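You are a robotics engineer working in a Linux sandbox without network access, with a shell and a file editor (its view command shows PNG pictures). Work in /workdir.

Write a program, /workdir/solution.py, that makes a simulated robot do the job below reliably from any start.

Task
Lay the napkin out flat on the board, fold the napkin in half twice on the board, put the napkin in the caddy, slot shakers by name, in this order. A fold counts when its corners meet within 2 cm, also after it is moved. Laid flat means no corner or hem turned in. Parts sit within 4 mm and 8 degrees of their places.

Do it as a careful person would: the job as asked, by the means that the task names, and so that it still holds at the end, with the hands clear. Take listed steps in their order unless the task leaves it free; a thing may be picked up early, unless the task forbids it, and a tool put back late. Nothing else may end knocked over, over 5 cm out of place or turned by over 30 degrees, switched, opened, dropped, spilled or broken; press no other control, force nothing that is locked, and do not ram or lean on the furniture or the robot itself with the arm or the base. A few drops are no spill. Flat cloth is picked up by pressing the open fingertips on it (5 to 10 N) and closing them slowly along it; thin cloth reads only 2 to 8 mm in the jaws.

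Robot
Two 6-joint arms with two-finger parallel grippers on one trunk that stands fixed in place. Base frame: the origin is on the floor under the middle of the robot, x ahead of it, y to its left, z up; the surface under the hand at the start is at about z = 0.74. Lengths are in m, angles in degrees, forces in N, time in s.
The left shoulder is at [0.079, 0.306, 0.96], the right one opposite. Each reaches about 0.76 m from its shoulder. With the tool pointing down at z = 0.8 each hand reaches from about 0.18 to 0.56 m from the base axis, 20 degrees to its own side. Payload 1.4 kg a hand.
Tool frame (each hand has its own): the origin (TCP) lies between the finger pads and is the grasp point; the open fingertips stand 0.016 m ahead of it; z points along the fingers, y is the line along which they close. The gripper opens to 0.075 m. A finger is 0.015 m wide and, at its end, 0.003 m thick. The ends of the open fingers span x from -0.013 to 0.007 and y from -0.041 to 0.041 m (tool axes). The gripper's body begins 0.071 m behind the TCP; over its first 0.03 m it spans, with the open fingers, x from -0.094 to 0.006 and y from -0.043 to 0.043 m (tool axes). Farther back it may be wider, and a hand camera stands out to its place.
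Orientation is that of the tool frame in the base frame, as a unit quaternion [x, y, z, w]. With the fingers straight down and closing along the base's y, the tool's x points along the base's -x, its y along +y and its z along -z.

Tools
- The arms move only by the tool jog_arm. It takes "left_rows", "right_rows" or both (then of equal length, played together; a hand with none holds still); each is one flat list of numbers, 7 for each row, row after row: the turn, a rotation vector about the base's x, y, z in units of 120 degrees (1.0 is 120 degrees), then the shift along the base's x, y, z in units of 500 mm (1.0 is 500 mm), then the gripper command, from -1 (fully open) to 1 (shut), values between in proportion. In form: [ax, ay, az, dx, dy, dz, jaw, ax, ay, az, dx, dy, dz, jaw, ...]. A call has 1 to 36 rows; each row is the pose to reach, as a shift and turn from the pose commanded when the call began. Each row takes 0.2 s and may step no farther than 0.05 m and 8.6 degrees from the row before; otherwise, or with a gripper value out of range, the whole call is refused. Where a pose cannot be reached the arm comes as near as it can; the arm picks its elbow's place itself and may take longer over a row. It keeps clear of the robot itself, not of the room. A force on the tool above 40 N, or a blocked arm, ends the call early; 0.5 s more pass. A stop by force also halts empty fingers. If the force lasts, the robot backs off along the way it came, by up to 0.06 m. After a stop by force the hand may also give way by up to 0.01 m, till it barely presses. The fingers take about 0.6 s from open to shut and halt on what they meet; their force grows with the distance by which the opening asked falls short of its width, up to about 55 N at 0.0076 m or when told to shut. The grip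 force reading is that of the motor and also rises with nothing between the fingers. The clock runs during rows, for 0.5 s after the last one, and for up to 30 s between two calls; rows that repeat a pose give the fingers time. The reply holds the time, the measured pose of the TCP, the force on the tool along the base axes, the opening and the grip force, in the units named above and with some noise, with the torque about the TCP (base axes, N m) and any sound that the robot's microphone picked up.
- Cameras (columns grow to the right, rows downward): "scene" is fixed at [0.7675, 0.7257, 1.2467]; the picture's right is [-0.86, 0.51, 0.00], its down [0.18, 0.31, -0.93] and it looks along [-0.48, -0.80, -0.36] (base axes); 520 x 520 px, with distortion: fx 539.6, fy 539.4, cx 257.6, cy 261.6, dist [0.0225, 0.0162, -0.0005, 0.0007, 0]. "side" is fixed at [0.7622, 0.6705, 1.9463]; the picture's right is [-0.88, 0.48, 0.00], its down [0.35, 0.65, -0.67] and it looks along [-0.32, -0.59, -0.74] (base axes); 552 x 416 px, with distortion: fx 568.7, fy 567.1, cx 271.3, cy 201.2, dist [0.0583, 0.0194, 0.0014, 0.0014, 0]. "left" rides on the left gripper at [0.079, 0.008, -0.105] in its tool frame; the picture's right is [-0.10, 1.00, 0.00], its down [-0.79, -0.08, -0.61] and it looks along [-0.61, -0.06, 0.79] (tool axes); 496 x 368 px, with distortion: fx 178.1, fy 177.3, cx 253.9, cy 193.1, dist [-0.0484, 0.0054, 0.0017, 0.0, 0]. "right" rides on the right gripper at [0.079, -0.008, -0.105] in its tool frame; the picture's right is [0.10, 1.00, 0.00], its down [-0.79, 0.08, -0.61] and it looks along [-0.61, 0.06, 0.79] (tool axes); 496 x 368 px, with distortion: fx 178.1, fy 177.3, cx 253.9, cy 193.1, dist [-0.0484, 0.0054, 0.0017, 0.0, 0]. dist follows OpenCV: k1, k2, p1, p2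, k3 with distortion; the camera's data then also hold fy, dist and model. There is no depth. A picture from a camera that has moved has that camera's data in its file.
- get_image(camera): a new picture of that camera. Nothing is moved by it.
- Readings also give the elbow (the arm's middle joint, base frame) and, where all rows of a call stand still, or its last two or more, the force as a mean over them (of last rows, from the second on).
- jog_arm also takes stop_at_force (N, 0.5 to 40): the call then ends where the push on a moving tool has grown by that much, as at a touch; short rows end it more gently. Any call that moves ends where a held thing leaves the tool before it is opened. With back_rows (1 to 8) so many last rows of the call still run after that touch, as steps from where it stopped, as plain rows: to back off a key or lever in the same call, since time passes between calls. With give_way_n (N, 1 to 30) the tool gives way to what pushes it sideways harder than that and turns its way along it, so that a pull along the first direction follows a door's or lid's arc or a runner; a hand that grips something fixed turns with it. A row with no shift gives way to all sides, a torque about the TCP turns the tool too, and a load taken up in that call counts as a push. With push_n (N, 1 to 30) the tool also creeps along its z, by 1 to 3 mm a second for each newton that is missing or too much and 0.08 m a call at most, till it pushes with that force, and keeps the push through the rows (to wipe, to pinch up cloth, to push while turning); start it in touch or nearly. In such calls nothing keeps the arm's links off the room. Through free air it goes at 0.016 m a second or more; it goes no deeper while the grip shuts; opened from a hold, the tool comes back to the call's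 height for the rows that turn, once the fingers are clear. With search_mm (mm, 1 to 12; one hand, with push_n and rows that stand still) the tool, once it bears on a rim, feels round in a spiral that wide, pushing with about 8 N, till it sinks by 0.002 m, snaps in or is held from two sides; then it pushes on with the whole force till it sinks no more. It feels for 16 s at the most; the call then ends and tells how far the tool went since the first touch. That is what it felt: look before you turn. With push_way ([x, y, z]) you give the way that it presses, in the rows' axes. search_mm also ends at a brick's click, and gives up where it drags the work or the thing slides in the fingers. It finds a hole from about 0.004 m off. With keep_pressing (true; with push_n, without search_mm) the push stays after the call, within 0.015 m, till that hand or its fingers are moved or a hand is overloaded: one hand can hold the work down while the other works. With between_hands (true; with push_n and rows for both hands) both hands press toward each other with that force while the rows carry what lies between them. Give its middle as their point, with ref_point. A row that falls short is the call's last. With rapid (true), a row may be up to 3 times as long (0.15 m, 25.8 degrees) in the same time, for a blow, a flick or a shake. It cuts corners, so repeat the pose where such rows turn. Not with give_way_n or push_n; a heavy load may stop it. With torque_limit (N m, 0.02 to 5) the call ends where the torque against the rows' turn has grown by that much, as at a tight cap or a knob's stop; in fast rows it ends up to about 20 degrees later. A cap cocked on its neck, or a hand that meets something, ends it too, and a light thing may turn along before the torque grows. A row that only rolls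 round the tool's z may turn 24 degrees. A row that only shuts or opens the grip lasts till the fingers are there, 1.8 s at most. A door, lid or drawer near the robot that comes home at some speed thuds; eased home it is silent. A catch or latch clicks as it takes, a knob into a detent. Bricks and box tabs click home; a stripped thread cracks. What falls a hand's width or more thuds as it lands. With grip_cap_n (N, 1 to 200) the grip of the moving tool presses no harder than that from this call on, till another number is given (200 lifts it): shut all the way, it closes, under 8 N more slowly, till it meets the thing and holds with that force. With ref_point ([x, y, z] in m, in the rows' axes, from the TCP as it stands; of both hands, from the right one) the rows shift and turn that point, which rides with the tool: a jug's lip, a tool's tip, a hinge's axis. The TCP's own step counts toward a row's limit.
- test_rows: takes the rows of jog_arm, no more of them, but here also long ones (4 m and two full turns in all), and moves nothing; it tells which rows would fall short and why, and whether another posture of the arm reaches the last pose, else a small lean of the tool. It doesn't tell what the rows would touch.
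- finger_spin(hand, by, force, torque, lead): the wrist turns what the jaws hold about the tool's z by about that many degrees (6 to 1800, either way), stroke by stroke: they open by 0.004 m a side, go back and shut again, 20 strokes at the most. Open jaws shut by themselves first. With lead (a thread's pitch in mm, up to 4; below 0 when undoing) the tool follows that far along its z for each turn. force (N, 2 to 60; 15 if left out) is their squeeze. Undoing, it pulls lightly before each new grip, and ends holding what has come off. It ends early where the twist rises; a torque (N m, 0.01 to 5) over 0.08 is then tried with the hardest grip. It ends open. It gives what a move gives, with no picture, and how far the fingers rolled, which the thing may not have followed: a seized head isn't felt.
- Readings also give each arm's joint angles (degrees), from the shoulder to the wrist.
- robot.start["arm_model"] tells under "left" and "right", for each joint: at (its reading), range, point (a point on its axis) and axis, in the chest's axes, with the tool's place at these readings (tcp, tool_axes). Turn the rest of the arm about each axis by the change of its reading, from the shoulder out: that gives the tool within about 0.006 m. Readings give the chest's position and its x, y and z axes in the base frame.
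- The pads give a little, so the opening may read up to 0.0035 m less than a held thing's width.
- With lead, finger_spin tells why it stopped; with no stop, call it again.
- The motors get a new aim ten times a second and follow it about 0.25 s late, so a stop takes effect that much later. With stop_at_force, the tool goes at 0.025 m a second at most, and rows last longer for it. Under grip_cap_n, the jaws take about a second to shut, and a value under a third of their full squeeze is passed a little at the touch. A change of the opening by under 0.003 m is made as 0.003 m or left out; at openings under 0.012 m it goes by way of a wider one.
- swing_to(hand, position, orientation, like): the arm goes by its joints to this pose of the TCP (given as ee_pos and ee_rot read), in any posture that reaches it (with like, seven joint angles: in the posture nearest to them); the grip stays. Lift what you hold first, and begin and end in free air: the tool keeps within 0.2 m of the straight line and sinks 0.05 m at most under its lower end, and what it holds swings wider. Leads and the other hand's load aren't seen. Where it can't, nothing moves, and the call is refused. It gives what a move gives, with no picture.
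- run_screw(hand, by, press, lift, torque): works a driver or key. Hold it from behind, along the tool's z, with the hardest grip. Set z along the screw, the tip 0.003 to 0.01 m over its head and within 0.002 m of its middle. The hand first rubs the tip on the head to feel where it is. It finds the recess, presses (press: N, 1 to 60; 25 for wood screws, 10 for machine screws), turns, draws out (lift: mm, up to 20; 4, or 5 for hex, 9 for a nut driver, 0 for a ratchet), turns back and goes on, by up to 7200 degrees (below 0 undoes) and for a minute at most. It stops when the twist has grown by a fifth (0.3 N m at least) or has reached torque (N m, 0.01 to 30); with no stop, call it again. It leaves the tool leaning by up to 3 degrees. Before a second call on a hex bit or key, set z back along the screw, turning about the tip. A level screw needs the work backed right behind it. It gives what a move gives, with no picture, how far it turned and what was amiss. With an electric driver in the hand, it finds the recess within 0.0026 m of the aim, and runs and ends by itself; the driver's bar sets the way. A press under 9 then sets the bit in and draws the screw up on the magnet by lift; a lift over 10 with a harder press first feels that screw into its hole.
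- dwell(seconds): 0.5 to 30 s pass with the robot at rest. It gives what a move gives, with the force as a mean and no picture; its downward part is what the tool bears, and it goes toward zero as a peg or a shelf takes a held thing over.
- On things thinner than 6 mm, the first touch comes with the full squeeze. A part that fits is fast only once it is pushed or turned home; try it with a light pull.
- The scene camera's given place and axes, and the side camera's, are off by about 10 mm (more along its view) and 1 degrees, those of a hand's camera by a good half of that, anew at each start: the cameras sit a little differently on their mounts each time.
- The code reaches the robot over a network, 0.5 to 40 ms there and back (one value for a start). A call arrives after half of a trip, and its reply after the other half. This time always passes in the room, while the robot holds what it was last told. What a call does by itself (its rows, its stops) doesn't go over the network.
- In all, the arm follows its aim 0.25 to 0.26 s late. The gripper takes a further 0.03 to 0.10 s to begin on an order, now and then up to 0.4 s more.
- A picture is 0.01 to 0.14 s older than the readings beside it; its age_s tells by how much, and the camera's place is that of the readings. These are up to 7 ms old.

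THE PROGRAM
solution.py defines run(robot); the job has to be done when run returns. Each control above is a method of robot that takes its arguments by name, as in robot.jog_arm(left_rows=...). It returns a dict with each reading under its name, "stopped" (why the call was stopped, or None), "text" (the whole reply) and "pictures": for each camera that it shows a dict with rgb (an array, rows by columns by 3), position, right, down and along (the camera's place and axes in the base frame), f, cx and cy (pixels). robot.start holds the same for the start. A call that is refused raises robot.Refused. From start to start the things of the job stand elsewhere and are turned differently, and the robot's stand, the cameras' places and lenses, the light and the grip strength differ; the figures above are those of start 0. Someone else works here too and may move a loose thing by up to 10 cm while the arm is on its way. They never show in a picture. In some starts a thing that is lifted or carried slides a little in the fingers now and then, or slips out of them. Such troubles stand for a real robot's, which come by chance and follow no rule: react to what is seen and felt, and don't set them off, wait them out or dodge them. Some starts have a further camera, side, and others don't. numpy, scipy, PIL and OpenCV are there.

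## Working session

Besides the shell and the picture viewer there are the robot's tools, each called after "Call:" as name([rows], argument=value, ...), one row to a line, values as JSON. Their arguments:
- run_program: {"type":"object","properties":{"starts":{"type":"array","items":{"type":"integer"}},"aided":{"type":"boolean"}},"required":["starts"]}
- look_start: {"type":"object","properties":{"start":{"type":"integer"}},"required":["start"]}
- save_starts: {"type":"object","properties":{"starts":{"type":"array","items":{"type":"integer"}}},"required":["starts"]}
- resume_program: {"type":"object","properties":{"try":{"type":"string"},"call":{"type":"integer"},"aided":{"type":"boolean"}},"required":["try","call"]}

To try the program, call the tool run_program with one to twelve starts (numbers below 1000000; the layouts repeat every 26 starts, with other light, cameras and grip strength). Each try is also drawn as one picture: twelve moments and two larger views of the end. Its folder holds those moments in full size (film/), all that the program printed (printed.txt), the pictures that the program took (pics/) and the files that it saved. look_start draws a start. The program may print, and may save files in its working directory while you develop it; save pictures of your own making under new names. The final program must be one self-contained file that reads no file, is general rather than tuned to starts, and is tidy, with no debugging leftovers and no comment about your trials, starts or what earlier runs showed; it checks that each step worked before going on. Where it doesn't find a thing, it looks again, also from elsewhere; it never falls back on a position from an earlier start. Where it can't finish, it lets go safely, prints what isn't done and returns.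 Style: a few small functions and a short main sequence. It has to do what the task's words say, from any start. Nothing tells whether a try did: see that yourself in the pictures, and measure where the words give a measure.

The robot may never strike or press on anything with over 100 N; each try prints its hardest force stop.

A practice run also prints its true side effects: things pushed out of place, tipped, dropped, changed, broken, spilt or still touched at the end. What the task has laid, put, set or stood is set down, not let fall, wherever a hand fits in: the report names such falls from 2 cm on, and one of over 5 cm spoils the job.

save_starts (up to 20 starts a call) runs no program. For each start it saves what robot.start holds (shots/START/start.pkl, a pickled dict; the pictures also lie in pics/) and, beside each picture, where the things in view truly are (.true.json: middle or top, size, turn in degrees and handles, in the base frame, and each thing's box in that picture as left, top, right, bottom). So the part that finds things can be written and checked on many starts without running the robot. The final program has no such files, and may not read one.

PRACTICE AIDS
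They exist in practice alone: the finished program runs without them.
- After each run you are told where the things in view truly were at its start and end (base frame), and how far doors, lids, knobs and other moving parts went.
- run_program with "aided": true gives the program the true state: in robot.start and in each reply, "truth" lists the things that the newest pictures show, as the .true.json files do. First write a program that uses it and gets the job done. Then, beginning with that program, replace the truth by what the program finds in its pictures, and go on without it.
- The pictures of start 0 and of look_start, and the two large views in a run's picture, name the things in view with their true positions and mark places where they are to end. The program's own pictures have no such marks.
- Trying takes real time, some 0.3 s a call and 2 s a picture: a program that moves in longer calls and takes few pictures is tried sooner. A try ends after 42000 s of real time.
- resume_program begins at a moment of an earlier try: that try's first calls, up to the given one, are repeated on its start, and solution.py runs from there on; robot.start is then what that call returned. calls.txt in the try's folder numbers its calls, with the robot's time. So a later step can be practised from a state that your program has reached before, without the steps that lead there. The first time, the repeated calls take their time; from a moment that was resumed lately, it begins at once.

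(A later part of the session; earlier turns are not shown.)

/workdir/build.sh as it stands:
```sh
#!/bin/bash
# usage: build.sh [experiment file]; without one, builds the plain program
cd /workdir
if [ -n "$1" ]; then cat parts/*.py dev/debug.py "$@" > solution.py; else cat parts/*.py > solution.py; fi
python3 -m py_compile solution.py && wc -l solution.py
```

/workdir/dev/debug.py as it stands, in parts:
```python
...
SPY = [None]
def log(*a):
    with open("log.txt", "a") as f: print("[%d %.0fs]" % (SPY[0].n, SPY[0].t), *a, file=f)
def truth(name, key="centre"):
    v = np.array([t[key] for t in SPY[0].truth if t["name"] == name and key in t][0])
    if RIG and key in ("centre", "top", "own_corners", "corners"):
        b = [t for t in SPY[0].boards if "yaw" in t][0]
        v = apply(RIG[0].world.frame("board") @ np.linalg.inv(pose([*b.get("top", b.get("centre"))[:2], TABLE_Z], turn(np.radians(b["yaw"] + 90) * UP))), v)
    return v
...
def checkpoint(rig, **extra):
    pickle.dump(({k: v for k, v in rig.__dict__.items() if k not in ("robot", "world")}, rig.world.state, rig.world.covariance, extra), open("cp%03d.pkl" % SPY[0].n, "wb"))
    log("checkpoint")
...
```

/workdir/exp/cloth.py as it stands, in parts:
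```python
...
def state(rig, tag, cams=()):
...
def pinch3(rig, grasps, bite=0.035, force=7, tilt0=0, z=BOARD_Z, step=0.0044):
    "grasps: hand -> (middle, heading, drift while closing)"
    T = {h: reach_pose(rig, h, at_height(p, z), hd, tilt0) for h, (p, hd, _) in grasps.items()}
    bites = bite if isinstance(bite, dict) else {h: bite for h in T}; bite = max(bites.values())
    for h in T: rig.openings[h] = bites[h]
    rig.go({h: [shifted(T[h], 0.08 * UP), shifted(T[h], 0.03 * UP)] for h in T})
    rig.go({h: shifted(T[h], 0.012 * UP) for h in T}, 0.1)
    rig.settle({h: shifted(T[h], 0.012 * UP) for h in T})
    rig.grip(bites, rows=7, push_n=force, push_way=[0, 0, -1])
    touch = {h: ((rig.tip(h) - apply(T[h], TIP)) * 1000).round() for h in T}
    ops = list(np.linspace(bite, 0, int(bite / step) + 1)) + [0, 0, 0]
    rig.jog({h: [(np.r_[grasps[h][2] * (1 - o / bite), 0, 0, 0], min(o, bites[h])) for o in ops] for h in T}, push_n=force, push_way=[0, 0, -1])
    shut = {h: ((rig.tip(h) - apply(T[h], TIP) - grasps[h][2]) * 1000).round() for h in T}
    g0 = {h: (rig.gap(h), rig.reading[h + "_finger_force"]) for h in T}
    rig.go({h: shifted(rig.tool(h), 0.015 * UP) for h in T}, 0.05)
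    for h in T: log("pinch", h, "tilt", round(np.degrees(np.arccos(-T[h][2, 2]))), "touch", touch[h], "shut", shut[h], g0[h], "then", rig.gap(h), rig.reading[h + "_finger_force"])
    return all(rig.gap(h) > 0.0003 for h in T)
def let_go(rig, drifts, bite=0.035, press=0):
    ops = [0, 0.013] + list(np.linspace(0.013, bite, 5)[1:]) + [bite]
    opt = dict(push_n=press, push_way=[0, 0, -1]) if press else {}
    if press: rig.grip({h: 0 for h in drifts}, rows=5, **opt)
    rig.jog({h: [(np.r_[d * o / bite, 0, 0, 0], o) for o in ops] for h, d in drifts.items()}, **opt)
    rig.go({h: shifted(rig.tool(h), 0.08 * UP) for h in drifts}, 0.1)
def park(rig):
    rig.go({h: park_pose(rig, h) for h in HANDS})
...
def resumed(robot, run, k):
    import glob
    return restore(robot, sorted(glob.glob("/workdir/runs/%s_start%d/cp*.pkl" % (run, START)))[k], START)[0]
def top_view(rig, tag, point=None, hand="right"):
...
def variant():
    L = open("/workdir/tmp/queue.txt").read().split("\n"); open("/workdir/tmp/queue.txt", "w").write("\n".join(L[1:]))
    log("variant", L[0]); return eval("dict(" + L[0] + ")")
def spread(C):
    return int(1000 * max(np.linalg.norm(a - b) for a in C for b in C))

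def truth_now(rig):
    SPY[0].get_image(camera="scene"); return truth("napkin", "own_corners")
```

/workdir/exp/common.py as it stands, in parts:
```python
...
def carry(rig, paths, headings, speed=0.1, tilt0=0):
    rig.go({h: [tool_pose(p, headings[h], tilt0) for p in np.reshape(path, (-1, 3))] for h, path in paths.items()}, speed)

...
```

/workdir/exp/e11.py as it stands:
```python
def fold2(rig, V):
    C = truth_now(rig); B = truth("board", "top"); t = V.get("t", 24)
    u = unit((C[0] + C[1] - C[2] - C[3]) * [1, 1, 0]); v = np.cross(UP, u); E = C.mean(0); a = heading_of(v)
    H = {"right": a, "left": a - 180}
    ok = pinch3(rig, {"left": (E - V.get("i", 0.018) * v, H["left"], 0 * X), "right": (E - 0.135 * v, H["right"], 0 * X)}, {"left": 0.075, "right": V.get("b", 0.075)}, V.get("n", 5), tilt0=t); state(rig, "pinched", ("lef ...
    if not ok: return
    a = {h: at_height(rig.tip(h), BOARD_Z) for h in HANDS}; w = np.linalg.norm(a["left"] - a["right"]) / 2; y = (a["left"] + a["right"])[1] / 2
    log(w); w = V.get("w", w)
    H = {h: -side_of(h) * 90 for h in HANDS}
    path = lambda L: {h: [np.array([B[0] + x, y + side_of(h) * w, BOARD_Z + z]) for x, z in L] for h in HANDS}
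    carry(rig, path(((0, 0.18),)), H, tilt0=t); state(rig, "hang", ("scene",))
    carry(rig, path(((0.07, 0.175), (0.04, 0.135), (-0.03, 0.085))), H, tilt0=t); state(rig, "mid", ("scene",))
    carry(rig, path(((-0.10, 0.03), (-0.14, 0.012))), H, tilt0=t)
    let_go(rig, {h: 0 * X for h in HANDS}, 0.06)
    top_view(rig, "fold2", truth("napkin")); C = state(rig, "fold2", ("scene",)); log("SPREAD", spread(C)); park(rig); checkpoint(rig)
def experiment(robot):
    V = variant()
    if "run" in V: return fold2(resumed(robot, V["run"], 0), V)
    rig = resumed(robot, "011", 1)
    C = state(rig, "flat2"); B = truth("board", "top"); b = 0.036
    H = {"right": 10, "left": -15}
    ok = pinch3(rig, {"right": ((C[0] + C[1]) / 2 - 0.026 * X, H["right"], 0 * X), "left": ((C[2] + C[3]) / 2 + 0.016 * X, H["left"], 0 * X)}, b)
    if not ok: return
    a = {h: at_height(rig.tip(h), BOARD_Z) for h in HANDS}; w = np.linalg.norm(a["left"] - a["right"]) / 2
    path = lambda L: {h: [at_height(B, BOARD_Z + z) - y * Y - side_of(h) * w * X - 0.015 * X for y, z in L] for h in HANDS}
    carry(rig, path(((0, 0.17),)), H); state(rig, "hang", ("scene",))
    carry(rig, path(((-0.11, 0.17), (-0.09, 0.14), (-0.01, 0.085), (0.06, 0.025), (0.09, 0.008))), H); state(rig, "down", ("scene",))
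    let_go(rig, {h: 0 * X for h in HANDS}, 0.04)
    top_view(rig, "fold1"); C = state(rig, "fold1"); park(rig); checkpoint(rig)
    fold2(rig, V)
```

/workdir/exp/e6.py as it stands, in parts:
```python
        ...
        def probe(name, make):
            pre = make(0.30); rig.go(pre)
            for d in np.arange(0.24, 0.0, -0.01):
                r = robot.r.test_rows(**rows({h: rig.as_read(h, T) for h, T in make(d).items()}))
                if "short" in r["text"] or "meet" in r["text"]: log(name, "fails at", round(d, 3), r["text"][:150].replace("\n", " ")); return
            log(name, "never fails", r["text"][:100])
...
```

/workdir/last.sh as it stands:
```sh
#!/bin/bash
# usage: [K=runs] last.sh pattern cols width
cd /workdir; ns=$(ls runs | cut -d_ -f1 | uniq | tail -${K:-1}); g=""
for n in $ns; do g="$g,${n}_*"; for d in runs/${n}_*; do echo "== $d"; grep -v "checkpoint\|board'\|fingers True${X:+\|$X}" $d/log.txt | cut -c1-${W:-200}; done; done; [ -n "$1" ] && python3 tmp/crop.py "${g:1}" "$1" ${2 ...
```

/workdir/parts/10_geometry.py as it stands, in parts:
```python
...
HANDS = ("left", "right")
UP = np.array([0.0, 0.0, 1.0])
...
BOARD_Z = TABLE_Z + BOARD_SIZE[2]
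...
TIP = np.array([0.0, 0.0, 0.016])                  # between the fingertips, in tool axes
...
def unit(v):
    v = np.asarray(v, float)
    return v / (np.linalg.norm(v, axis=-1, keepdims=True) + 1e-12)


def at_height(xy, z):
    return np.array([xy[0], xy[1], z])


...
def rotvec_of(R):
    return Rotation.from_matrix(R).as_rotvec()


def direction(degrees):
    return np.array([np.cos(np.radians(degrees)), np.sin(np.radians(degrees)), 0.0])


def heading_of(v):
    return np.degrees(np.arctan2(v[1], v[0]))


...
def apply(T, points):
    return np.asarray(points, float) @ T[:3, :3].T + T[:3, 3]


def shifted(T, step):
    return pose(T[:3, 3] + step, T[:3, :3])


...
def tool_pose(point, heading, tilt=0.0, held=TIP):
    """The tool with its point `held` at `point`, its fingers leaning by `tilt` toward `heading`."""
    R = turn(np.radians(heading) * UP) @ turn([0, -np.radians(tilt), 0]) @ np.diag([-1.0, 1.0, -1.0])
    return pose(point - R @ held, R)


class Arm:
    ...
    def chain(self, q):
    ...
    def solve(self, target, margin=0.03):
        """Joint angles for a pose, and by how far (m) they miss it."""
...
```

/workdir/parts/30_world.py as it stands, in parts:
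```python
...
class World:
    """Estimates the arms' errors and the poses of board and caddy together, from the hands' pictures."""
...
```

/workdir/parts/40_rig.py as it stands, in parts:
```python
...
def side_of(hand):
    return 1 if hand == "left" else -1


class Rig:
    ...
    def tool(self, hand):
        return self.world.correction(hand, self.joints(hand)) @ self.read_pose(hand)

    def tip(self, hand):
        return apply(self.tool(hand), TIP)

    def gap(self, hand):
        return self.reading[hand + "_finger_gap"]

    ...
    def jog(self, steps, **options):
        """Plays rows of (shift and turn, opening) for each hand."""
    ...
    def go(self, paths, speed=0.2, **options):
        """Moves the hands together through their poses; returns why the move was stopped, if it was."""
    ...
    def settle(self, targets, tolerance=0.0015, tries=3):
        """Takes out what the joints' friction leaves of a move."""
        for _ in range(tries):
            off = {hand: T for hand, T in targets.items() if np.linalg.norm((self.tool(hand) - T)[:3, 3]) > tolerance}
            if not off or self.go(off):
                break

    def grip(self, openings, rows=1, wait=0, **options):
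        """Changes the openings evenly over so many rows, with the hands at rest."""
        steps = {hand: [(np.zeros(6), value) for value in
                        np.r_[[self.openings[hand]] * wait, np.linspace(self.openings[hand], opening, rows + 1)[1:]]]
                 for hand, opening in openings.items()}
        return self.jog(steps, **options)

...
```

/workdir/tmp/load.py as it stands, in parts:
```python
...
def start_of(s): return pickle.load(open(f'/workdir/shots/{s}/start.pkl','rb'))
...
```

Call:
run_program(starts=[24,25])

```text
start 24: the program ran to its end; ended at 10 s after 111 calls; force stops 0; side effects: none; picture: runs/033_start24/film.png
truly, at the start (base frame, m): napkin middle [0.417, -0.034, 0.775], its own corners [[0.573, -0.043, 0.777], [0.469, 0.119, 0.763], [0.308, -0.077, 0.763], [0.371, -0.189, 0.763]], 44% lying open; board top [0.408, -0.01, 0.762], turned -93.0 degrees; caddy top [0.353, -0.37, 0.746], turned -90.0 degrees; cheese shaker middle [0.509, 0.284, 0.788], turned 159.0 degrees; chili shaker middle [0.364, 0.373, 0.788], turned -96.0 degrees; basil shaker middle [0.514, 0.372, 0.788], turned 139.0 degrees; garlic shaker middle [0.317, 0.296, 0.788], turned 148.0 degrees; fennel shaker middle [0.438, 0.349, 0.788], turned -14.0 degrees; board middle [0.408, -0.01, 0.751], turned -93.0 degrees; shaker stand middle [0.454, 0.324, 0.753], turned -96.0 degrees; caddy middle [0.389, -0.37, 0.755], turned -90.0 degrees
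truly, at the end (base frame, m): napkin middle [0.417, -0.034, 0.775], its own corners [[0.573, -0.043, 0.777], [0.469, 0.119, 0.763], [0.308, -0.077, 0.763], [0.371, -0.189, 0.763]], 44% lying open; board top [0.408, -0.01, 0.762], turned -93.0 degrees; caddy top [0.353, -0.37, 0.746], turned -90.0 degrees; cheese shaker middle [0.509, 0.284, 0.788], turned 159.0 degrees; chili shaker middle [0.364, 0.373, 0.788], turned -96.0 degrees; basil shaker middle [0.514, 0.372, 0.788], turned 139.0 degrees; garlic shaker middle [0.317, 0.296, 0.788], turned 148.0 degrees; fennel shaker middle [0.438, 0.349, 0.788], turned -14.0 degrees; caddy middle [0.389, -0.37, 0.755], turned -90.0 degrees; shaker stand middle [0.454, 0.324, 0.753], turned -96.0 degrees; board middle [0.408, -0.01, 0.751], turned -93.0 degrees

start 25: the program ran to its end; ended at 8 s after 111 calls; force stops 0; side effects: none; picture: runs/033_start25/film.png
truly, at the start (base frame, m): napkin middle [0.479, -0.06, 0.775], its own corners [[0.634, -0.089, 0.776], [0.557, 0.084, 0.763], [0.371, -0.084, 0.763], [0.416, -0.204, 0.763]], 44% lying open; board top [0.462, -0.062, 0.762], turned -91.0 degrees; caddy top [0.403, -0.42, 0.746], turned -90.0 degrees; cheese shaker middle [0.543, 0.182, 0.788], turned -176.0 degrees; chili shaker middle [0.274, 0.321, 0.778], turned 86.0 degrees; basil shaker middle [0.51, 0.323, 0.788], turned -107.0 degrees; garlic shaker middle [0.382, 0.192, 0.788], turned 72.0 degrees; fennel shaker middle [0.469, 0.234, 0.788], turned 12.0 degrees; board middle [0.462, -0.062, 0.751], turned -91.0 degrees; shaker stand middle [0.467, 0.263, 0.753], turned -93.0 degrees; caddy middle [0.439, -0.42, 0.755], turned -90.0 degrees
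truly, at the end (base frame, m): napkin middle [0.479, -0.06, 0.775], its own corners [[0.634, -0.089, 0.776], [0.557, 0.084, 0.763], [0.371, -0.084, 0.763], [0.416, -0.204, 0.763]], 44% lying open; board top [0.462, -0.062, 0.762], turned -91.0 degrees; caddy top [0.403, -0.42, 0.746], turned -90.0 degrees; cheese shaker middle [0.543, 0.182, 0.788], turned -176.0 degrees; chili shaker middle [0.274, 0.321, 0.778], turned 86.0 degrees; basil shaker middle [0.51, 0.323, 0.788], turned -107.0 degrees; garlic shaker middle [0.382, 0.192, 0.788], turned 72.0 degrees; fennel shaker middle [0.469, 0.234, 0.788], turned 12.0 degrees; shaker stand middle [0.467, 0.263, 0.753], turned -93.0 degrees; caddy middle [0.439, -0.42, 0.755], turned -90.0 degrees; board middle [0.462, -0.062, 0.751], turned -91.0 degrees
```

```bash
cd /workdir; K=1 W=700 ./last.sh
```

```text
== runs/033_start24
[1 2s] [None, None, None, None, None, None, 27, None, None, None, None, 1, 23, None, None, None, 13, 19, None, None, None, None, None, 21, None, 2, 1, 14, None, None, None, None, None, None, None, None, None, None, None, 21, None, 25, None, None, 20, 19, None, 17, 16, 1, 20, None, None, 29, None, None, None, None, 1, 14, None, None, None, None, None, None, None, 29, None, 25, None, None, 1, None, 24, 17, None, None, 17, None, None, None, None, 27, 1, 1, 3, 10, None, None, None, 27, None, None, None, None, None, None, None, None, None, None, 1, None, None, None, None, None, None, None]
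[1 2s] every row is in reach
[1 2s] every row is in reach
== runs/033_start25
[1 2s] [None, 25, None, 1, None, 1, None, None, None, None, 18, None, 28, None, 17, None, None, 27, None, None, 1, None, None, None, None, None, None, 27, None, 29, None, 20, None, 25, None, None, 1, None, None, None, None, None, None, 8, 26, None, 21, None, 27, None, None, None, 21, None, None, None, 1, None, None, None, None, None, None, 23, None, None, None, None, None, 27, None, None, None, 1, None, 1, 20, 24, None, None, None, None, None, None, None, None, 1, 1, None, 25, None, None, 2, None, 1, None, 1, 1, 1, None, None, None, None, 26, None, 1, 1, None, 28, 16]
[1 2s] every row is in reach
[1 2s] right hand would fall short: row 25 (row 25: the arm would meet the other arm; short by 0.005 m and 0.0 degrees; another posture of the arm reaches the last pose)
```

```bash
cd /workdir; cat > tmp/t21.py <<'E'
exec(open('tmp/load.py').read())
from scipy.optimize import minimize
w=World(start_of(25)); data=[]
for s in (24,25):
    w=World(start_of(s))
    for Ts,k,txt in pickle.load(open(f'runs/033_start{s}/probe.pkl','rb')):
        if k==1: continue
        for i,lab in ([(28,0),(20,0),(10,0)] if k is None else [(k-1,1),(k-2,0)]):
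            data.append((lab,[w.arms[h].chain(w.arms[h].solve(Ts[h][i])[0]) for h in HANDS],s))
pickle.dump(data,open('tmp/coll.pkl','wb'))
HAND=np.array([[-0.003,0,0.005,0.012],[-0.015,0,-0.03,0.025],[-0.015,0,-0.075,0.035],[-0.07,0,-0.08,0.035],[-0.044,0,-0.12,0.035],[-0.044,0,-0.17,0.035],[0.04,0,-0.12,0.015],[0.10,0,-0.12,0.02]])
def spheres(c,r):
    T,p,a=c; out=[np.c_[apply(T,HAND[:,:3]),r[:8]]]
    n=unit(np.cross(p[3]-p[2],a[2])); n*=np.sign(n[2])
    out.append([[*(p[3]+(p[2]+0.06*n-p[3])*s),r[8] if s else r[9]] for s in np.linspace(0,1,7)])
    out.append([[*(p[2]+(p[1]-p[2])*s),r[10]] for s in np.linspace(0,1,6)])
    out.append([[*(p[4]+r[12]*a[4]),r[11]]])
    return np.vstack(out)
r0=np.r_[HAND[:,3],0.035,0.04,0.04,0.035,0.0]
def clear(r):
    out=[]
    for lab,(c1,c2),s in data:
        A,B=spheres(c1,r),spheres(c2,r); D=np.linalg.norm(A[:,None,:3]-B[None,:,:3],axis=-1)-A[:,None,3]-B[None,:,3]
        out.append((D.min(),*np.unravel_index(D.argmin(),D.shape)))
    return np.array(out)
lab=np.array([d[0] for d in data]); T,p,a=data[0][1][0]; print(apply(np.linalg.inv(T),p[4]),a[4]@T[:3,:3])
c=clear(r0); print('hit',np.sort((c[lab==1,0]*1000).round())); print('free min',np.sort((c[lab==0,0]*1000).round())[:30])
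for row in c[lab==1][np.argsort(c[lab==1,0])][-12:]: print(row)
def cost(r):
    d=clear(r)[:,0]; return (np.maximum(d[lab==1],0)**2).sum()*3+(np.minimum(d[lab==0],0)**2).sum()+0.05*((r-r0)[:12]**2).sum()
r=minimize(cost,r0,method='L-BFGS-B',options=dict(maxiter=25,eps=5e-4)).x; print(r); c=clear(r)
print('hit',np.sort((c[lab==1,0]*1000).round())); print('free min',np.sort((c[lab==0,0]*1000).round())[:30])
E
time python3 tmp/t21.py
```

```text
[-0.083 -0.007 -0.166] [-0.983 -0.185 -0.   ]
hit [-67. -62. -60. -57. -56. -50. -50. -48. -44. -43. -37. -36. -34. -34. -27. -26. -23. -22. -19. -13.  -3.  -3.   1.   5.   7.  13.  15.  16.  19.  20.  22.  22.  24.  25.  26.  26.  26.  27.  28.
  31.  34.  35.  36.  41.  47. 169. 182. 187.]
free min [-76. -67. -66. -65. -65. -64. -64. -63. -63. -63. -62. -62. -62. -62. -62. -61. -60. -59. -59. -59. -59. -58. -58. -57. -57. -57. -57. -56. -56. -55.]
[ 0.026  8.    15.   ]
[ 0.027 21.    11.   ]
[0.028 3.    7.   ]
[ 0.031 21.    16.   ]
[ 0.034 16.    21.   ]
[0.035 7.    3.   ]
[ 0.036 16.    21.   ]
[ 0.041 15.    21.   ]
[ 0.047 15.    21.   ]
[0.169 3.    7.   ]
[0.182 3.    7.   ]
[ 0.187 21.    17.   ]
[ 0.005 -0.027 -0.017 -0.205 -0.069 -0.022  0.015  0.092  0.018  0.005  0.066  0.034  0.022]
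hit [-39. -29. -26. -24. -11.  -6.  -6.  -1.  -0.   4.   5.   5.   7.   9.   9.   9.  10.  10.  11.  12.  13.  13.  13.  16.  18.  18.  20.  20.  21.  21.  22.  23.  25.  27.  27.  29.  30.  31.  32.
  37.  37.  37.  39.  41.  48. 105. 120. 143.]
free min [-80. -72. -71. -66. -65. -61. -57. -56. -53. -50. -49. -49. -45. -45. -44. -44. -43. -39. -38. -38. -38. -37. -37. -37. -36. -35. -35. -35. -35. -35.]
real	0m51.867s
user	0m54.132s
sys	0m0.048s
```

```bash
cd /workdir; cat > tmp/t22.py <<'E'
src=open('tmp/t21.py').read(); exec(src[:src.index('w=World')]); exec(src[src.index('HAND=np'):src.index('def clear')])
import collections,re
w=World(start_of(25)); P=pickle.load(open('runs/033_start25/probe.pkl','rb'))
print(collections.Counter(re.sub(r'[\d.]+','N',t)[:110] for _,_,t in P).most_common(8))
def cl(Ts,i,j):
    A,B=(spheres(w.arms[h].chain(w.arms[h].solve(Ts[h][k])[0]),r0) for h,k in zip(HANDS,(i,j))); return int(1000*(np.linalg.norm(A[:,None,:3]-B[None,:,:3],axis=-1)-A[:,None,3]-B[None,:,3]).min())
for Ts,k,t in P[:45]:
    if k or cl(Ts,28,28)<-20: print(k,[cl(Ts,i,i) for i in (0,10,20,28)], k and (cl(Ts,k-1,k-1),cl(Ts,28,k-1),cl(Ts,0,k-1)),t[:60].replace('\n',' '))
E
python3 tmp/t22.py
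```

```text
[('every row is in reach', 72), ('left hand would fall short: row N (row N: the arm would meet the other arm; short by N m and N degrees; anothe', 13), ('left hand would fall short: row N, N, N, N, N, N, N, N, N, N, N, N, N, N, N, N, N, N, N, N, N, N, N, N, N, N, ', 10), ('right hand would fall short: row N (row N: the arm would meet the other arm; short by N m and N degrees; anoth', 7), ('right hand would fall short: row N, N, N, N, N, N, N, N, N, N, N, N, N, N, N, N, N, N, N, N, N, N, N, N, N, N,', 6), ('left hand would fall short: row N (row N: the arm would meet the other arm; short by N m and N degrees; no cle', 2)]
25 [186, 111, 53, -2] (25, 17, 66) right hand would fall short: row 25 (row 25: the arm would m
1 [153, 89, 25, -27] (153, 27, 153) left hand would fall short: row 1, 2, 3, 4, 5, 6, 7, 8, 9, 1
None [125, 25, -58, -53] None every row is in reach
1 [211, 126, 66, 66] (211, 97, 211) left hand would fall short: row 1, 2, 3, 4, 5, 6, 7, 8, 9, 1
None [150, 50, -49, -45] None every row is in reach
None [131, 34, -31, -33] None every row is in reach
18 [126, 28, -43, -41] (-33, -48, 43) left hand would fall short: row 18 (row 18: the arm would me
28 [228, 153, 88, 39] (46, 43, 106) right hand would fall short: row 28 (row 28: the arm would m
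None [156, 56, -42, -52] None every row is in reach
17 [154, 84, 12, -41] (41, 6, 75) left hand would fall short: row 17 (row 17: the arm would me
None [138, 73, 6, -38] None every row is in reach
None [174, 74, -24, -44] None every row is in reach
27 [187, 87, -12, -47] (-67, -57, 57) left hand would fall short: row 27 (row 27: the arm would me
None [149, 49, -47, -48] None every row is in reach
1 [183, 124, 64, 15] (183, 103, 183) right hand would fall short: row 1, 2, 3, 4, 5, 6, 7, 8, 9, 
None [163, 64, -29, -37] None every row is in reach
None [178, 78, -21, -46] None every row is in reach
None [142, 44, -33, -63] None every row is in reach
None [106, 7, -47, -47] None every row is in reach
27 [194, 103, 33, 6] (15, 11, 79) right hand would fall short: row 27 (row 27: the arm would m
None [150, 50, -48, -44] None every row is in reach
29 [202, 140, 76, 23] (23, 23, 63) right hand would fall short: row 29 (row 29: the arm would m
None [133, 34, -43, -56] None every row is in reach
20 [131, 33, -44, -46] (-42, -44, 38) right hand would fall short: row 20 (row 20: the arm would m
25 [154, 76, -20, -22] (-35, -20, 56) right hand would fall short: row 25 (row 25: the arm would m
None [86, -13, -53, -54] None every row is in reach
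None [152, 52, -46, -44] None every row is in reach
1 [238, 176, 102, 71] (238, 143, 238) right hand would fall short: row 1, 2, 3, 4, 5, 6, 7, 8, 9, 
None [166, 89, 24, -28] None every row is in reach
None [134, 37, -35, -48] None every row is in reach
None [184, 84, -13, -45] None every row is in reach
None [121, 22, -55, -60] None every row is in reach
None [170, 70, -29, -47] None every row is in reach
8 [74, -24, -66, -59] (5, -52, 39) left hand would fall short: row 8 (row 8: the arm would meet
26 [172, 72, -26, -40] (-56, -44, 47) left hand would fall short: row 26 (row 26: the arm would me
```

```bash
cd /workdir; python3 - <<'E'
s=open('exp/cloth.py').read()
s=s.replace("hd, tilt0) for h, (p, hd, _) in grasps.items()}","hd, tilt0[h] if isinstance(tilt0, dict) else tilt0) for h, (p, hd, _) in grasps.items()}")
open('exp/cloth.py','w').write(s)
s=open('exp/common.py').read()
s=s.replace("tool_pose(p, headings[h], tilt0) for","tool_pose(p, headings[h], tilt0[h] if isinstance(tilt0, dict) else tilt0) for")
open('exp/common.py','w').write(s)
s=open('exp/e11.py').read()
s=s.replace('H = {"right": 10, "left": -15}','H = {"right": 15, "left": -28}; t = {"right": 24, "left": 36}').replace('0 * X)}, b)\n','0 * X)}, b, tilt0=t)\n').replace("path(((0, 0.17),)), H)","path(((0, 0.17),)), H, tilt0=t)").replace("(0.09, 0.008))), H)","(0.09, 0.008))), H, tilt0=t)").replace('V.get("t", 24)','V.get("t", 27)')
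open('exp/e11.py','w').write(s)
E
./build.sh exp/common.py exp/cloth.py exp/e11.py; printf 'b=.075\n' > tmp/queue.txt
```

```text
770 solution.py
```

Call:
resume_program(try="runs/011_start25", call=55, aided=true)

```text
start 25: the program ran to its end; ended at 177 s after 38 calls; force stops 0; side effects: none; picture: runs/034_start25/film.png
truly, at the start (base frame, m): napkin middle [0.479, -0.06, 0.775], its own corners [[0.634, -0.089, 0.776], [0.557, 0.084, 0.763], [0.371, -0.084, 0.763], [0.416, -0.204, 0.763]], 44% lying open; board top [0.462, -0.062, 0.762], turned -91.0 degrees; caddy top [0.403, -0.42, 0.746], turned -90.0 degrees; cheese shaker middle [0.543, 0.182, 0.788], turned -176.0 degrees; chili shaker middle [0.274, 0.321, 0.778], turned 86.0 degrees; basil shaker middle [0.51, 0.323, 0.788], turned -107.0 degrees; garlic shaker middle [0.382, 0.192, 0.788], turned 72.0 degrees; fennel shaker middle [0.469, 0.234, 0.788], turned 12.0 degrees; board middle [0.462, -0.062, 0.751], turned -91.0 degrees; shaker stand middle [0.467, 0.263, 0.753], turned -93.0 degrees; caddy middle [0.439, -0.42, 0.755], turned -90.0 degrees
truly, at the end (base frame, m): napkin middle [0.376, -0.081, 0.768], its own corners [[0.472, -0.023, 0.763], [0.426, 0.015, 0.763], [0.447, 0.0, 0.763], [0.436, -0.011, 0.768]], 26% lying open; board top [0.462, -0.062, 0.762], turned -91.0 degrees; caddy top [0.403, -0.42, 0.746], turned -90.0 degrees; cheese shaker middle [0.543, 0.182, 0.788], turned -176.0 degrees; chili shaker middle [0.274, 0.321, 0.778], turned 86.0 degrees; basil shaker middle [0.51, 0.323, 0.788], turned -107.0 degrees; garlic shaker middle [0.382, 0.192, 0.788], turned 72.0 degrees; fennel shaker middle [0.469, 0.234, 0.788],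 turned 12.0 degrees; caddy middle [0.439, -0.42, 0.755], turned -90.0 degrees; shaker stand middle [0.467, 0.263, 0.753], turned -93.0 degrees
```

```bash
cd /workdir; K=1 W=150 ./last.sh 's*' 5 250
```

```text
== runs/034_start25
[0 0s] variant b=.075
[1 0s] @flat2 [[127, -176, 11], [150, 140, 1], [-163, 154, 1], [-172, -144, 1]] sides [317, 314, 298, 302] diag [440, 430] open 0.96 top 12
[6 120s] pinch right tilt 24 touch [ 6.  4. 12.] shut [15.  7. 12.] (0.0019, 11.3) then 0.0019 11.5
[6 120s] pinch left tilt 36 touch [ 7. -9.  8.] shut [ 19. -23.   8.] (0.0021, 8.6) then 0.0021 8.2
[8 122s] @hang [[136, -33, 2], [100, 72, 1], [-208, 32, 30], [-178, -13, 1]] sides [111, 311, 61, 314] diag [351, 291] open 0.24 top 153
[10 127s] @down [[168, 27, 1], [135, 69, 1], [-179, 51, 1], [-148, 53, 1]] sides [53, 314, 30, 318] diag [348, 284] open 0.52 top 20
[12 131s] left hand out of reach, approached as far as the arm can row 4 (row 4: the arm would meet the other arm; short by 0.018 m and 0.0 degrees)
[15 134s] @fold1 [[167, 28, 1], [134, 70, 1], [-179, 50, 1], [-149, 52, 1]] sides [53, 314, 30, 317] diag [347, 284] open 0.54 top 27
[25 159s] pinch left tilt 27 touch [ 2. -3.  7.] shut [ 10. -12.   7.] (0.0034, 6.0) then 0.0034 5.7
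[25 159s] pinch right tilt 27 touch [ 1.  1. 10.] shut [ 6.  7. 10.] (0.0038, 11.2) then 0.0037 11.3
[27 159s] @pinched [[152, 26, 1], [101, 68, 1], [-134, 48, 1], [-102, 50, 1]] sides [66, 236, 32, 255] diag [287, 204] open 0.41 top 39
[27 159s] 0.04953920747254881
[29 162s] @hang [[-12, 35, 11], [-3, 65, 61], [-32, 46, 21], [-33, 40, 46]] sides [59, 53, 26, 41] diag [25, 42] open 0.09 top 189
[31 165s] @mid [[62, 43, 1], [23, 75, 1], [13, 62, 7], [20, 48, 7]] sides [50, 17, 16, 43] diag [53, 28] open 0.17 top 110
[37 174s] @fold2 [[10, 39, 1], [-36, 77, 1], [-15, 62, 1], [-26, 51, 6]] sides [60, 26, 16, 38] diag [34, 28] open 0.26 top 34
[37 174s] SPREAD 59
```

View /workdir/tmp/m.png

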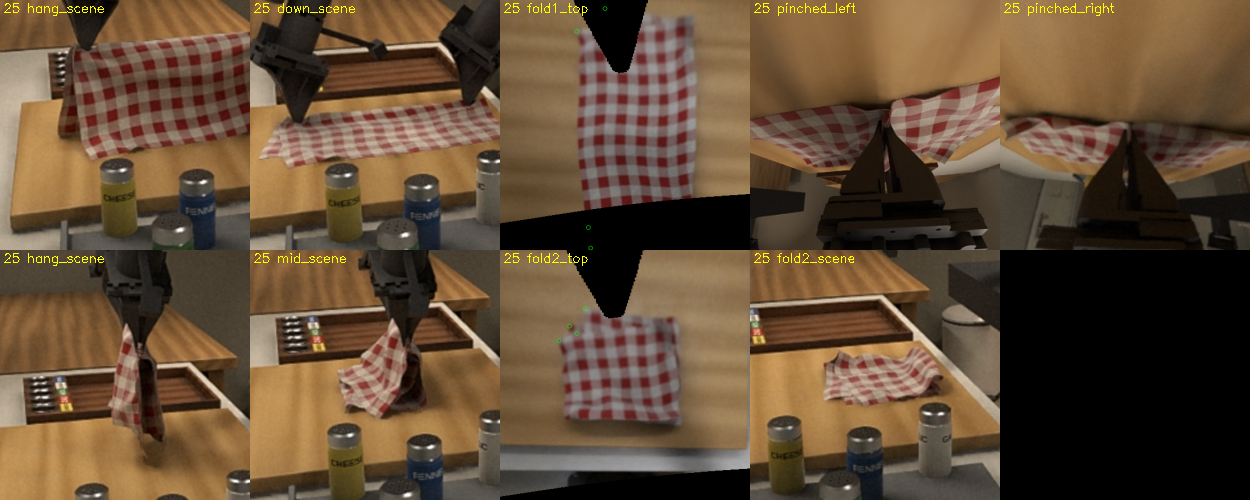

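```bash
cd /workdir; cat > exp/e13.py <<'E'
def both(tag):
    ims = [SPY[0].get_image(camera=c)["pictures"][c]["rgb"][130:260, 150:350] for c in HANDS]
    cv2.imwrite("s%03d_%s.png" % (SPY[0].n, tag), cv2.resize(np.vstack(ims)[..., ::-1], (390, 390), interpolation=cv2.INTER_CUBIC))
def experiment(robot):
    rig = resumed(robot, "011", 1); V = variant()
    C = state(rig, "flat2"); B = truth("board", "top"); b = V.get("b", 0.036); n = V.get("n", 7)
    H = {"right": 15, "left": -28}; t = {"right": 24, "left": 36}
    P = {"right": (C[0] + C[1]) / 2 - 0.026 * X, "left": (C[2] + C[3]) / 2 + 0.016 * X}
    T = {h: tool_pose(at_height(P[h], BOARD_Z), H[h], t[h]) for h in HANDS}
    rig.openings = {h: b for h in HANDS}
    rig.go({h: [shifted(T[h], 0.08 * UP), shifted(T[h], 0.03 * UP)] for h in T}); rig.go({h: shifted(T[h], 0.016 * UP) for h in T}, 0.1); rig.settle({h: shifted(T[h], 0.016 * UP) for h in T})
    err = lambda tag: log(tag, [(((rig.tip(h) - apply(T[h], TIP)) * 1000).round(), np.degrees(rotvec_of(T[h][:3, :3].T @ rig.tool(h)[:3, :3])).round(1), rig.gap(h)) for h in T])
    err("hover"); both("hover")
    rig.grip({h: b for h in T}, rows=7, push_n=n, push_way=[0, 0, -1]); err("touch"); both("touch")
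    rig.grip({h: b / 2 for h in T}, rows=4, push_n=n, push_way=[0, 0, -1]); err("half"); both("half")
    rig.jog({h: [(np.zeros(6), o) for o in (0.0135, 0.009, 0.0045, 0, 0, 0, 0)] for h in T}, push_n=n, push_way=[0, 0, -1]); err("shut"); both("shut"); state(rig, "shut")
    rig.go({h: shifted(T[h], 0.04 * UP) for h in T}, 0.05); err("up"); both("up"); state(rig, "up")
E
./build.sh exp/common.py exp/cloth.py exp/e13.py; printf 'b=.036\n' > tmp/queue.txt
```

```text
757 solution.py
```

Call:
resume_program(try="runs/011_start25", call=55, aided=true)

```text
start 25: the program ran to its end; ended at 125 s after 22 calls; force stops 0; side effects: napkin is still touched; picture: runs/035_start25/film.png
truly, at the start (base frame, m): napkin middle [0.479, -0.06, 0.775], its own corners [[0.634, -0.089, 0.776], [0.557, 0.084, 0.763], [0.371, -0.084, 0.763], [0.416, -0.204, 0.763]], 44% lying open; board top [0.462, -0.062, 0.762], turned -91.0 degrees; caddy top [0.403, -0.42, 0.746], turned -90.0 degrees; cheese shaker middle [0.543, 0.182, 0.788], turned -176.0 degrees; chili shaker middle [0.274, 0.321, 0.778], turned 86.0 degrees; basil shaker middle [0.51, 0.323, 0.788], turned -107.0 degrees; garlic shaker middle [0.382, 0.192, 0.788], turned 72.0 degrees; fennel shaker middle [0.469, 0.234, 0.788], turned 12.0 degrees; board middle [0.462, -0.062, 0.751], turned -91.0 degrees; shaker stand middle [0.467, 0.263, 0.753], turned -93.0 degrees; caddy middle [0.439, -0.42, 0.755], turned -90.0 degrees
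truly, at the end (base frame, m): napkin middle [0.445, -0.065, 0.764], its own corners [[0.612, -0.203, 0.773], [0.602, 0.072, 0.763], [0.288, 0.086, 0.763], [0.305, -0.222, 0.763]], 92% lying open; board top [0.462, -0.062, 0.762], turned -91.0 degrees; caddy top [0.403, -0.42, 0.746], turned -90.0 degrees; cheese shaker middle [0.543, 0.182, 0.788], turned -176.0 degrees; chili shaker middle [0.274, 0.321, 0.778], turned 86.0 degrees; basil shaker middle [0.51, 0.323, 0.788], turned -107.0 degrees; garlic shaker middle [0.382, 0.192, 0.788], turned 72.0 degrees; fennel shaker middle [0.469, 0.234, 0.788], turned 12.0 degrees; board middle [0.462, -0.062, 0.751], turned -91.0 degrees; shaker stand middle [0.467, 0.263, 0.753], turned -93.0 degrees; caddy middle [0.439, -0.42, 0.755], turned -90.0 degrees
```

```bash
cd /workdir; K=1 W=190 ./last.sh 's*' 5 380
```

```text
== runs/035_start25
[0 0s] variant b=.036
[1 0s] @flat2 [[127, -176, 11], [150, 140, 1], [-163, 154, 1], [-172, -144, 1]] sides [317, 314, 298, 302] diag [440, 430] open 0.96 top 12
[6 111s] hover [(array([ 0., -0., 15.]), array([-0. , -0. ,  0.1]), 0.0346), (array([-2.,  0., 15.]), array([ 0. ,  0.2, -0.2]), 0.036)]
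[9 113s] touch [(array([ 6., -9.,  8.]), array([ 0.8, -2.2, -0.5]), 0.0346), (array([ 5.,  3., 11.]), array([-0.1, -1.4, -0. ]), 0.036)]
[12 116s] half [(array([ 14., -16.,   8.]), array([ 0.7, -4.7, -1.2]), 0.0178), (array([13.,  5., 12.]), array([-0.2, -3.5,  0.1]), 0.0163)]
[15 124s] shut [(array([ 22., -27.,   8.]), array([ 1.7, -7.4, -2.3]), 0.0), (array([23.,  9., 11.]), array([-0.3, -5.9,  0. ]), 0.0)]
[18 124s] @shut [[188, -133, 11], [146, 146, 1], [-168, 119, 1], [-119, -184, 1]] sides [282, 315, 306, 311] diag [436, 423] open 0.92 top 19
[19 125s] left hand out of reach, approached as far as the arm can row 5 (row 5: the arm would meet the robot's body; short by 0.012 m and 2.0 degrees)
[19 125s] up [(array([-1.,  4.,  7.]), array([-0.7,  0.9,  0.5]), 0.0), (array([-4., -2., 11.]), array([-0. ,  1.1, -0. ]), 0.0)]
[22 125s] @up [[149, -142, 11], [141, 133, 1], [-173, 150, 1], [-159, -158, 1]] sides [275, 314, 308, 308] diag [434, 418] open 0.92 top 19
```

View /workdir/tmp/m.png

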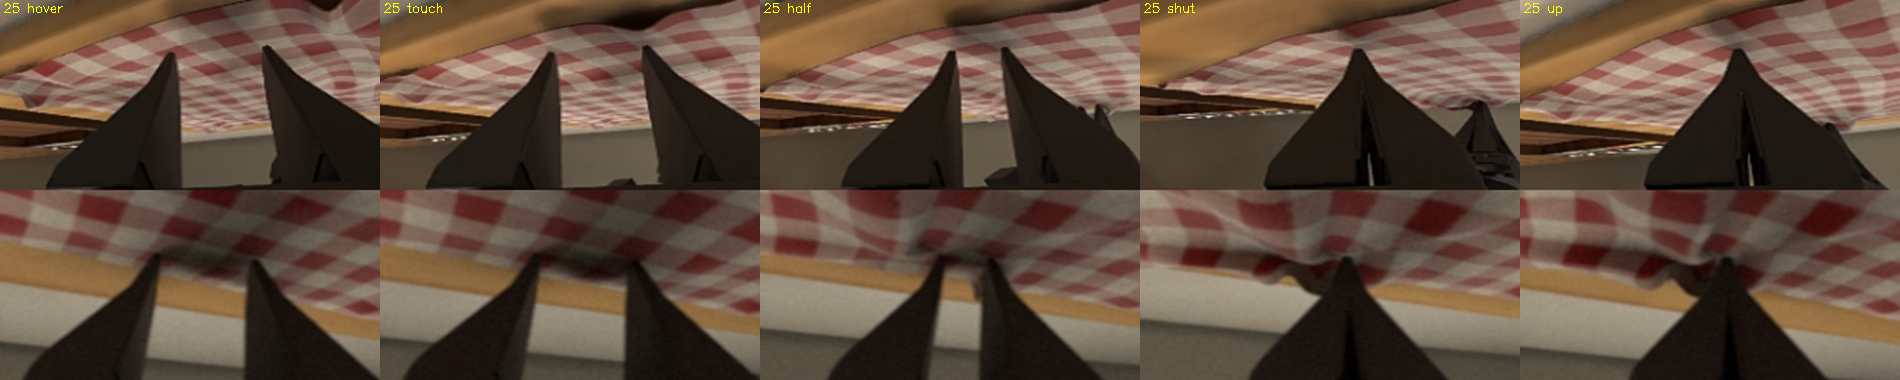

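```bash
cd /workdir; cat > exp/e14.py <<'E'
def fold2(rig, V):
    C = truth_now(rig); B = truth("board", "top")
    u = unit((C[2] + C[1] - C[0] - C[3]) * [1, 1, 0]) * -1; v = np.cross(UP, u); E = C.mean(0); a = heading_of(v)
    H = {"right": a, "left": a - 180}; t = {"right": 38, "left": V.get("t", 14)}
    ok = pinch3(rig, {"right": (E - 0.138 * v, H["right"], 0 * X)}, V.get("b", 0.075), V.get("n", 5), tilt0=6); state(rig, "pinched", ("right",))
    if not ok: return
    carry(rig, {"right": [at_height(rig.tip("right"), BOARD_Z + 0.015)]}, H, tilt0=t); C = state(rig, "leaned", ("right",))
    o = rig.tip("right"); p = at_height(o + 0.12 * v, BOARD_Z)
    ok = pinch3(rig, {"left": (p, H["left"], 0 * X)}, 0.075, V.get("n", 5), tilt0=t); state(rig, "pinched", ("left",))
    if not ok: return
    w = V.get("w", 0.06); y = (o + p)[1] / 2
    H = {h: -side_of(h) * 90 for h in HANDS}; t = V.get("t2", {"right": 30, "left": 22})
    path = lambda L: {h: [np.array([B[0] + x, y + side_of(h) * w, BOARD_Z + z]) for x, z in L] for h in HANDS}
    carry(rig, path(((0, 0.19),)), H, tilt0=t); state(rig, "hang", ("scene", "left"))
    carry(rig, path(((0.07, 0.18), (0.04, 0.135), (-0.03, 0.085), (-0.10, 0.03), (-0.14, 0.012))), H, tilt0=t); state(rig, "down", ("scene",))
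    let_go(rig, {h: 0 * X for h in HANDS}, 0.06)
    park(rig); top_view(rig, "fold2", truth("napkin")); C = state(rig, "fold2", ("scene",)); log("SPREAD", spread(C)); park(rig); checkpoint(rig)
def experiment(robot):
    V = variant()
    if "run" in V: return fold2(resumed(robot, V["run"], 0), V)
    rig = resumed(robot, "011", 1)
    C = state(rig, "flat2"); B = truth("board", "top"); b = 0.036
    rig.go({"right": tool_pose(np.array([0.38, -0.3, 0.93]), -80)})
    ok = pinch3(rig, {"right": ((C[0] + C[3]) / 2 + 0.016 * Y, -90, 0 * X), "left": ((C[1] + C[2]) / 2 - 0.016 * Y, -90, 0 * X)}, b)
    if not ok: return
    a = {h: at_height(rig.tip(h), BOARD_Z) for h in HANDS}; w = np.linalg.norm(a["left"] - a["right"]) / 2
    H = {"right": 10, "left": -20}; t = {"right": 20, "left": 33}
    rig.go({h: [tool_pose(at_height(B, BOARD_Z + 0.18) + k * (0.09 * Y - 0.02 * X) + side_of(h) * w * direction(90 + 90 * k), -90 + k * (H[h] + 90), k * t[h]) for k in np.linspace(0, 1, 7)] for h in HANDS}, 0.1); state(rig, "hang", ("scene",))
    path = lambda L: {h: [at_height(B, BOARD_Z + z) - y * Y - side_of(h) * w * X - 0.02 * X for y, z in L] for h in HANDS}
    carry(rig, path(((-0.09, 0.14), (-0.01, 0.085), (0.06, 0.025), (0.09, 0.008))), H, tilt0=t); state(rig, "down", ("scene",))
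    let_go(rig, {h: 0 * X for h in HANDS}, 0.04); park(rig)
    top_view(rig, "fold1"); C = state(rig, "fold1"); park(rig); checkpoint(rig)
    fold2(rig, V)
E
./build.sh exp/common.py exp/cloth.py exp/e14.py; printf 'b=.075\n' > tmp/queue.txt
```

```text
773 solution.py
```

Call:
resume_program(try="runs/011_start25", call=55, aided=true)

```text
start 25: the program ran to its end; ended at 207 s after 48 calls; force stops 0; side effects: none; picture: runs/036_start25/film.png
truly, at the start (base frame, m): napkin middle [0.479, -0.06, 0.775], its own corners [[0.634, -0.089, 0.776], [0.557, 0.084, 0.763], [0.371, -0.084, 0.763], [0.416, -0.204, 0.763]], 44% lying open; board top [0.462, -0.062, 0.762], turned -91.0 degrees; caddy top [0.403, -0.42, 0.746], turned -90.0 degrees; cheese shaker middle [0.543, 0.182, 0.788], turned -176.0 degrees; chili shaker middle [0.274, 0.321, 0.778], turned 86.0 degrees; basil shaker middle [0.51, 0.323, 0.788], turned -107.0 degrees; garlic shaker middle [0.382, 0.192, 0.788], turned 72.0 degrees; fennel shaker middle [0.469, 0.234, 0.788], turned 12.0 degrees; board middle [0.462, -0.062, 0.751], turned -91.0 degrees; shaker stand middle [0.467, 0.263, 0.753], turned -93.0 degrees; caddy middle [0.439, -0.42, 0.755], turned -90.0 degrees
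truly, at the end (base frame, m): napkin middle [0.366, -0.063, 0.768], its own corners [[0.423, 0.033, 0.773], [0.396, 0.025, 0.763], [0.453, 0.011, 0.763], [0.42, 0.022, 0.763]], 27% lying open; board top [0.462, -0.062, 0.762], turned -91.0 degrees; caddy top [0.403, -0.42, 0.746], turned -90.0 degrees; cheese shaker middle [0.543, 0.182, 0.788], turned -176.0 degrees; chili shaker middle [0.274, 0.321, 0.778], turned 86.0 degrees; basil shaker middle [0.51, 0.323, 0.788], turned -107.0 degrees; garlic shaker middle [0.382, 0.192, 0.788], turned 72.0 degrees; fennel shaker middle [0.469, 0.234, 0.788], turned 12.0 degrees; caddy middle [0.439, -0.42, 0.755], turned -90.0 degrees; shaker stand middle [0.467, 0.263, 0.753], turned -93.0 degrees
```

```bash
cd /workdir; K=1 W=150 ./last.sh 's*' 6 250
```

```text
== runs/036_start25
[0 0s] variant b=.075
[1 0s] @flat2 [[127, -176, 11], [150, 140, 1], [-163, 154, 1], [-172, -144, 1]] sides [317, 314, 298, 302] diag [440, 430] open 0.96 top 12
[7 123s] pinch right tilt 0 touch [-0.  0.  7.] shut [6. 4. 7.] (0.0022, 10.3) then 0.0022 10.1
[7 123s] pinch left tilt 0 touch [-0. -0.  2.] shut [2. 1. 2.] (0.0019, 21.3) then 0.0019 21.2
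[9 129s] @hang [[140, 85, 40], [-162, 108, 37], [-165, 86, 21], [125, 76, 26]] sides [303, 27, 290, 22] diag [306, 289] open 0.14 top 181
[10 132s] left hand out of reach, approached as far as the arm can row 12 (row 12: the arm would meet the other arm; short by 0.016 m and 0.0 degrees)
[11 132s] @down [[136, 80, 10], [-180, 70, 1], [-187, 56, 1], [126, 71, 1]] sides [316, 16, 314, 16] diag [324, 306] open 0.43 top 52
[13 136s] left hand out of reach, approached as far as the arm can row 2 (row 2: the arm would meet the other arm; short by 0.015 m and 0.0 degrees)
[17 142s] @fold1 [[137, 78, 11], [-179, 73, 1], [-187, 59, 1], [126, 69, 1]] sides [316, 17, 313, 17] diag [324, 305] open 0.49 top 29
[24 162s] pinch right tilt 6 touch [-1. -0.  7.] shut [2. 0. 7.] (0.0046, 10.4) then 0.0045 10.3
[25 162s] @pinched [[130, 44, 11], [-170, 50, 1], [-182, 28, 1], [122, 42, 1]] sides [300, 25, 305, 13] diag [313, 292] open 0.42 top 29
[27 164s] @leaned [[113, 49, 12], [-154, 55, 1], [-179, 30, 4], [111, 44, 1]] sides [267, 35, 291, 12] diag [293, 265] open 0.39 top 53
[35 183s] pinch left tilt 14 touch [ 2. -3.  4.] shut [ 8. -6.  4.] (0.0029, 22.2) then 0.0029 22.4
[36 183s] @pinched [[85, 70, 11], [-103, 82, 1], [-141, 63, 3], [80, 63, 1]] sides [188, 42, 220, 13] diag [225, 184] open 0.34 top 52
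[39 186s] @hang [[31, 71, 80], [-10, 62, 73], [-10, 41, 42], [15, 62, 77]] sides [43, 37, 47, 19] diag [63, 25] open 0.08 top 222
[41 191s] @down [[-43, 98, 10], [-68, 89, 1], [-10, 74, 1], [-44, 85, 1]] sides [28, 59, 35, 16] diag [41, 24] open 0.21 top 62
[47 205s] @fold2 [[-38, 96, 11], [-65, 88, 1], [-8, 73, 1], [-41, 85, 1]] sides [30, 59, 35, 15] diag [39, 24] open 0.27 top 25
[47 205s] SPREAD 58
```

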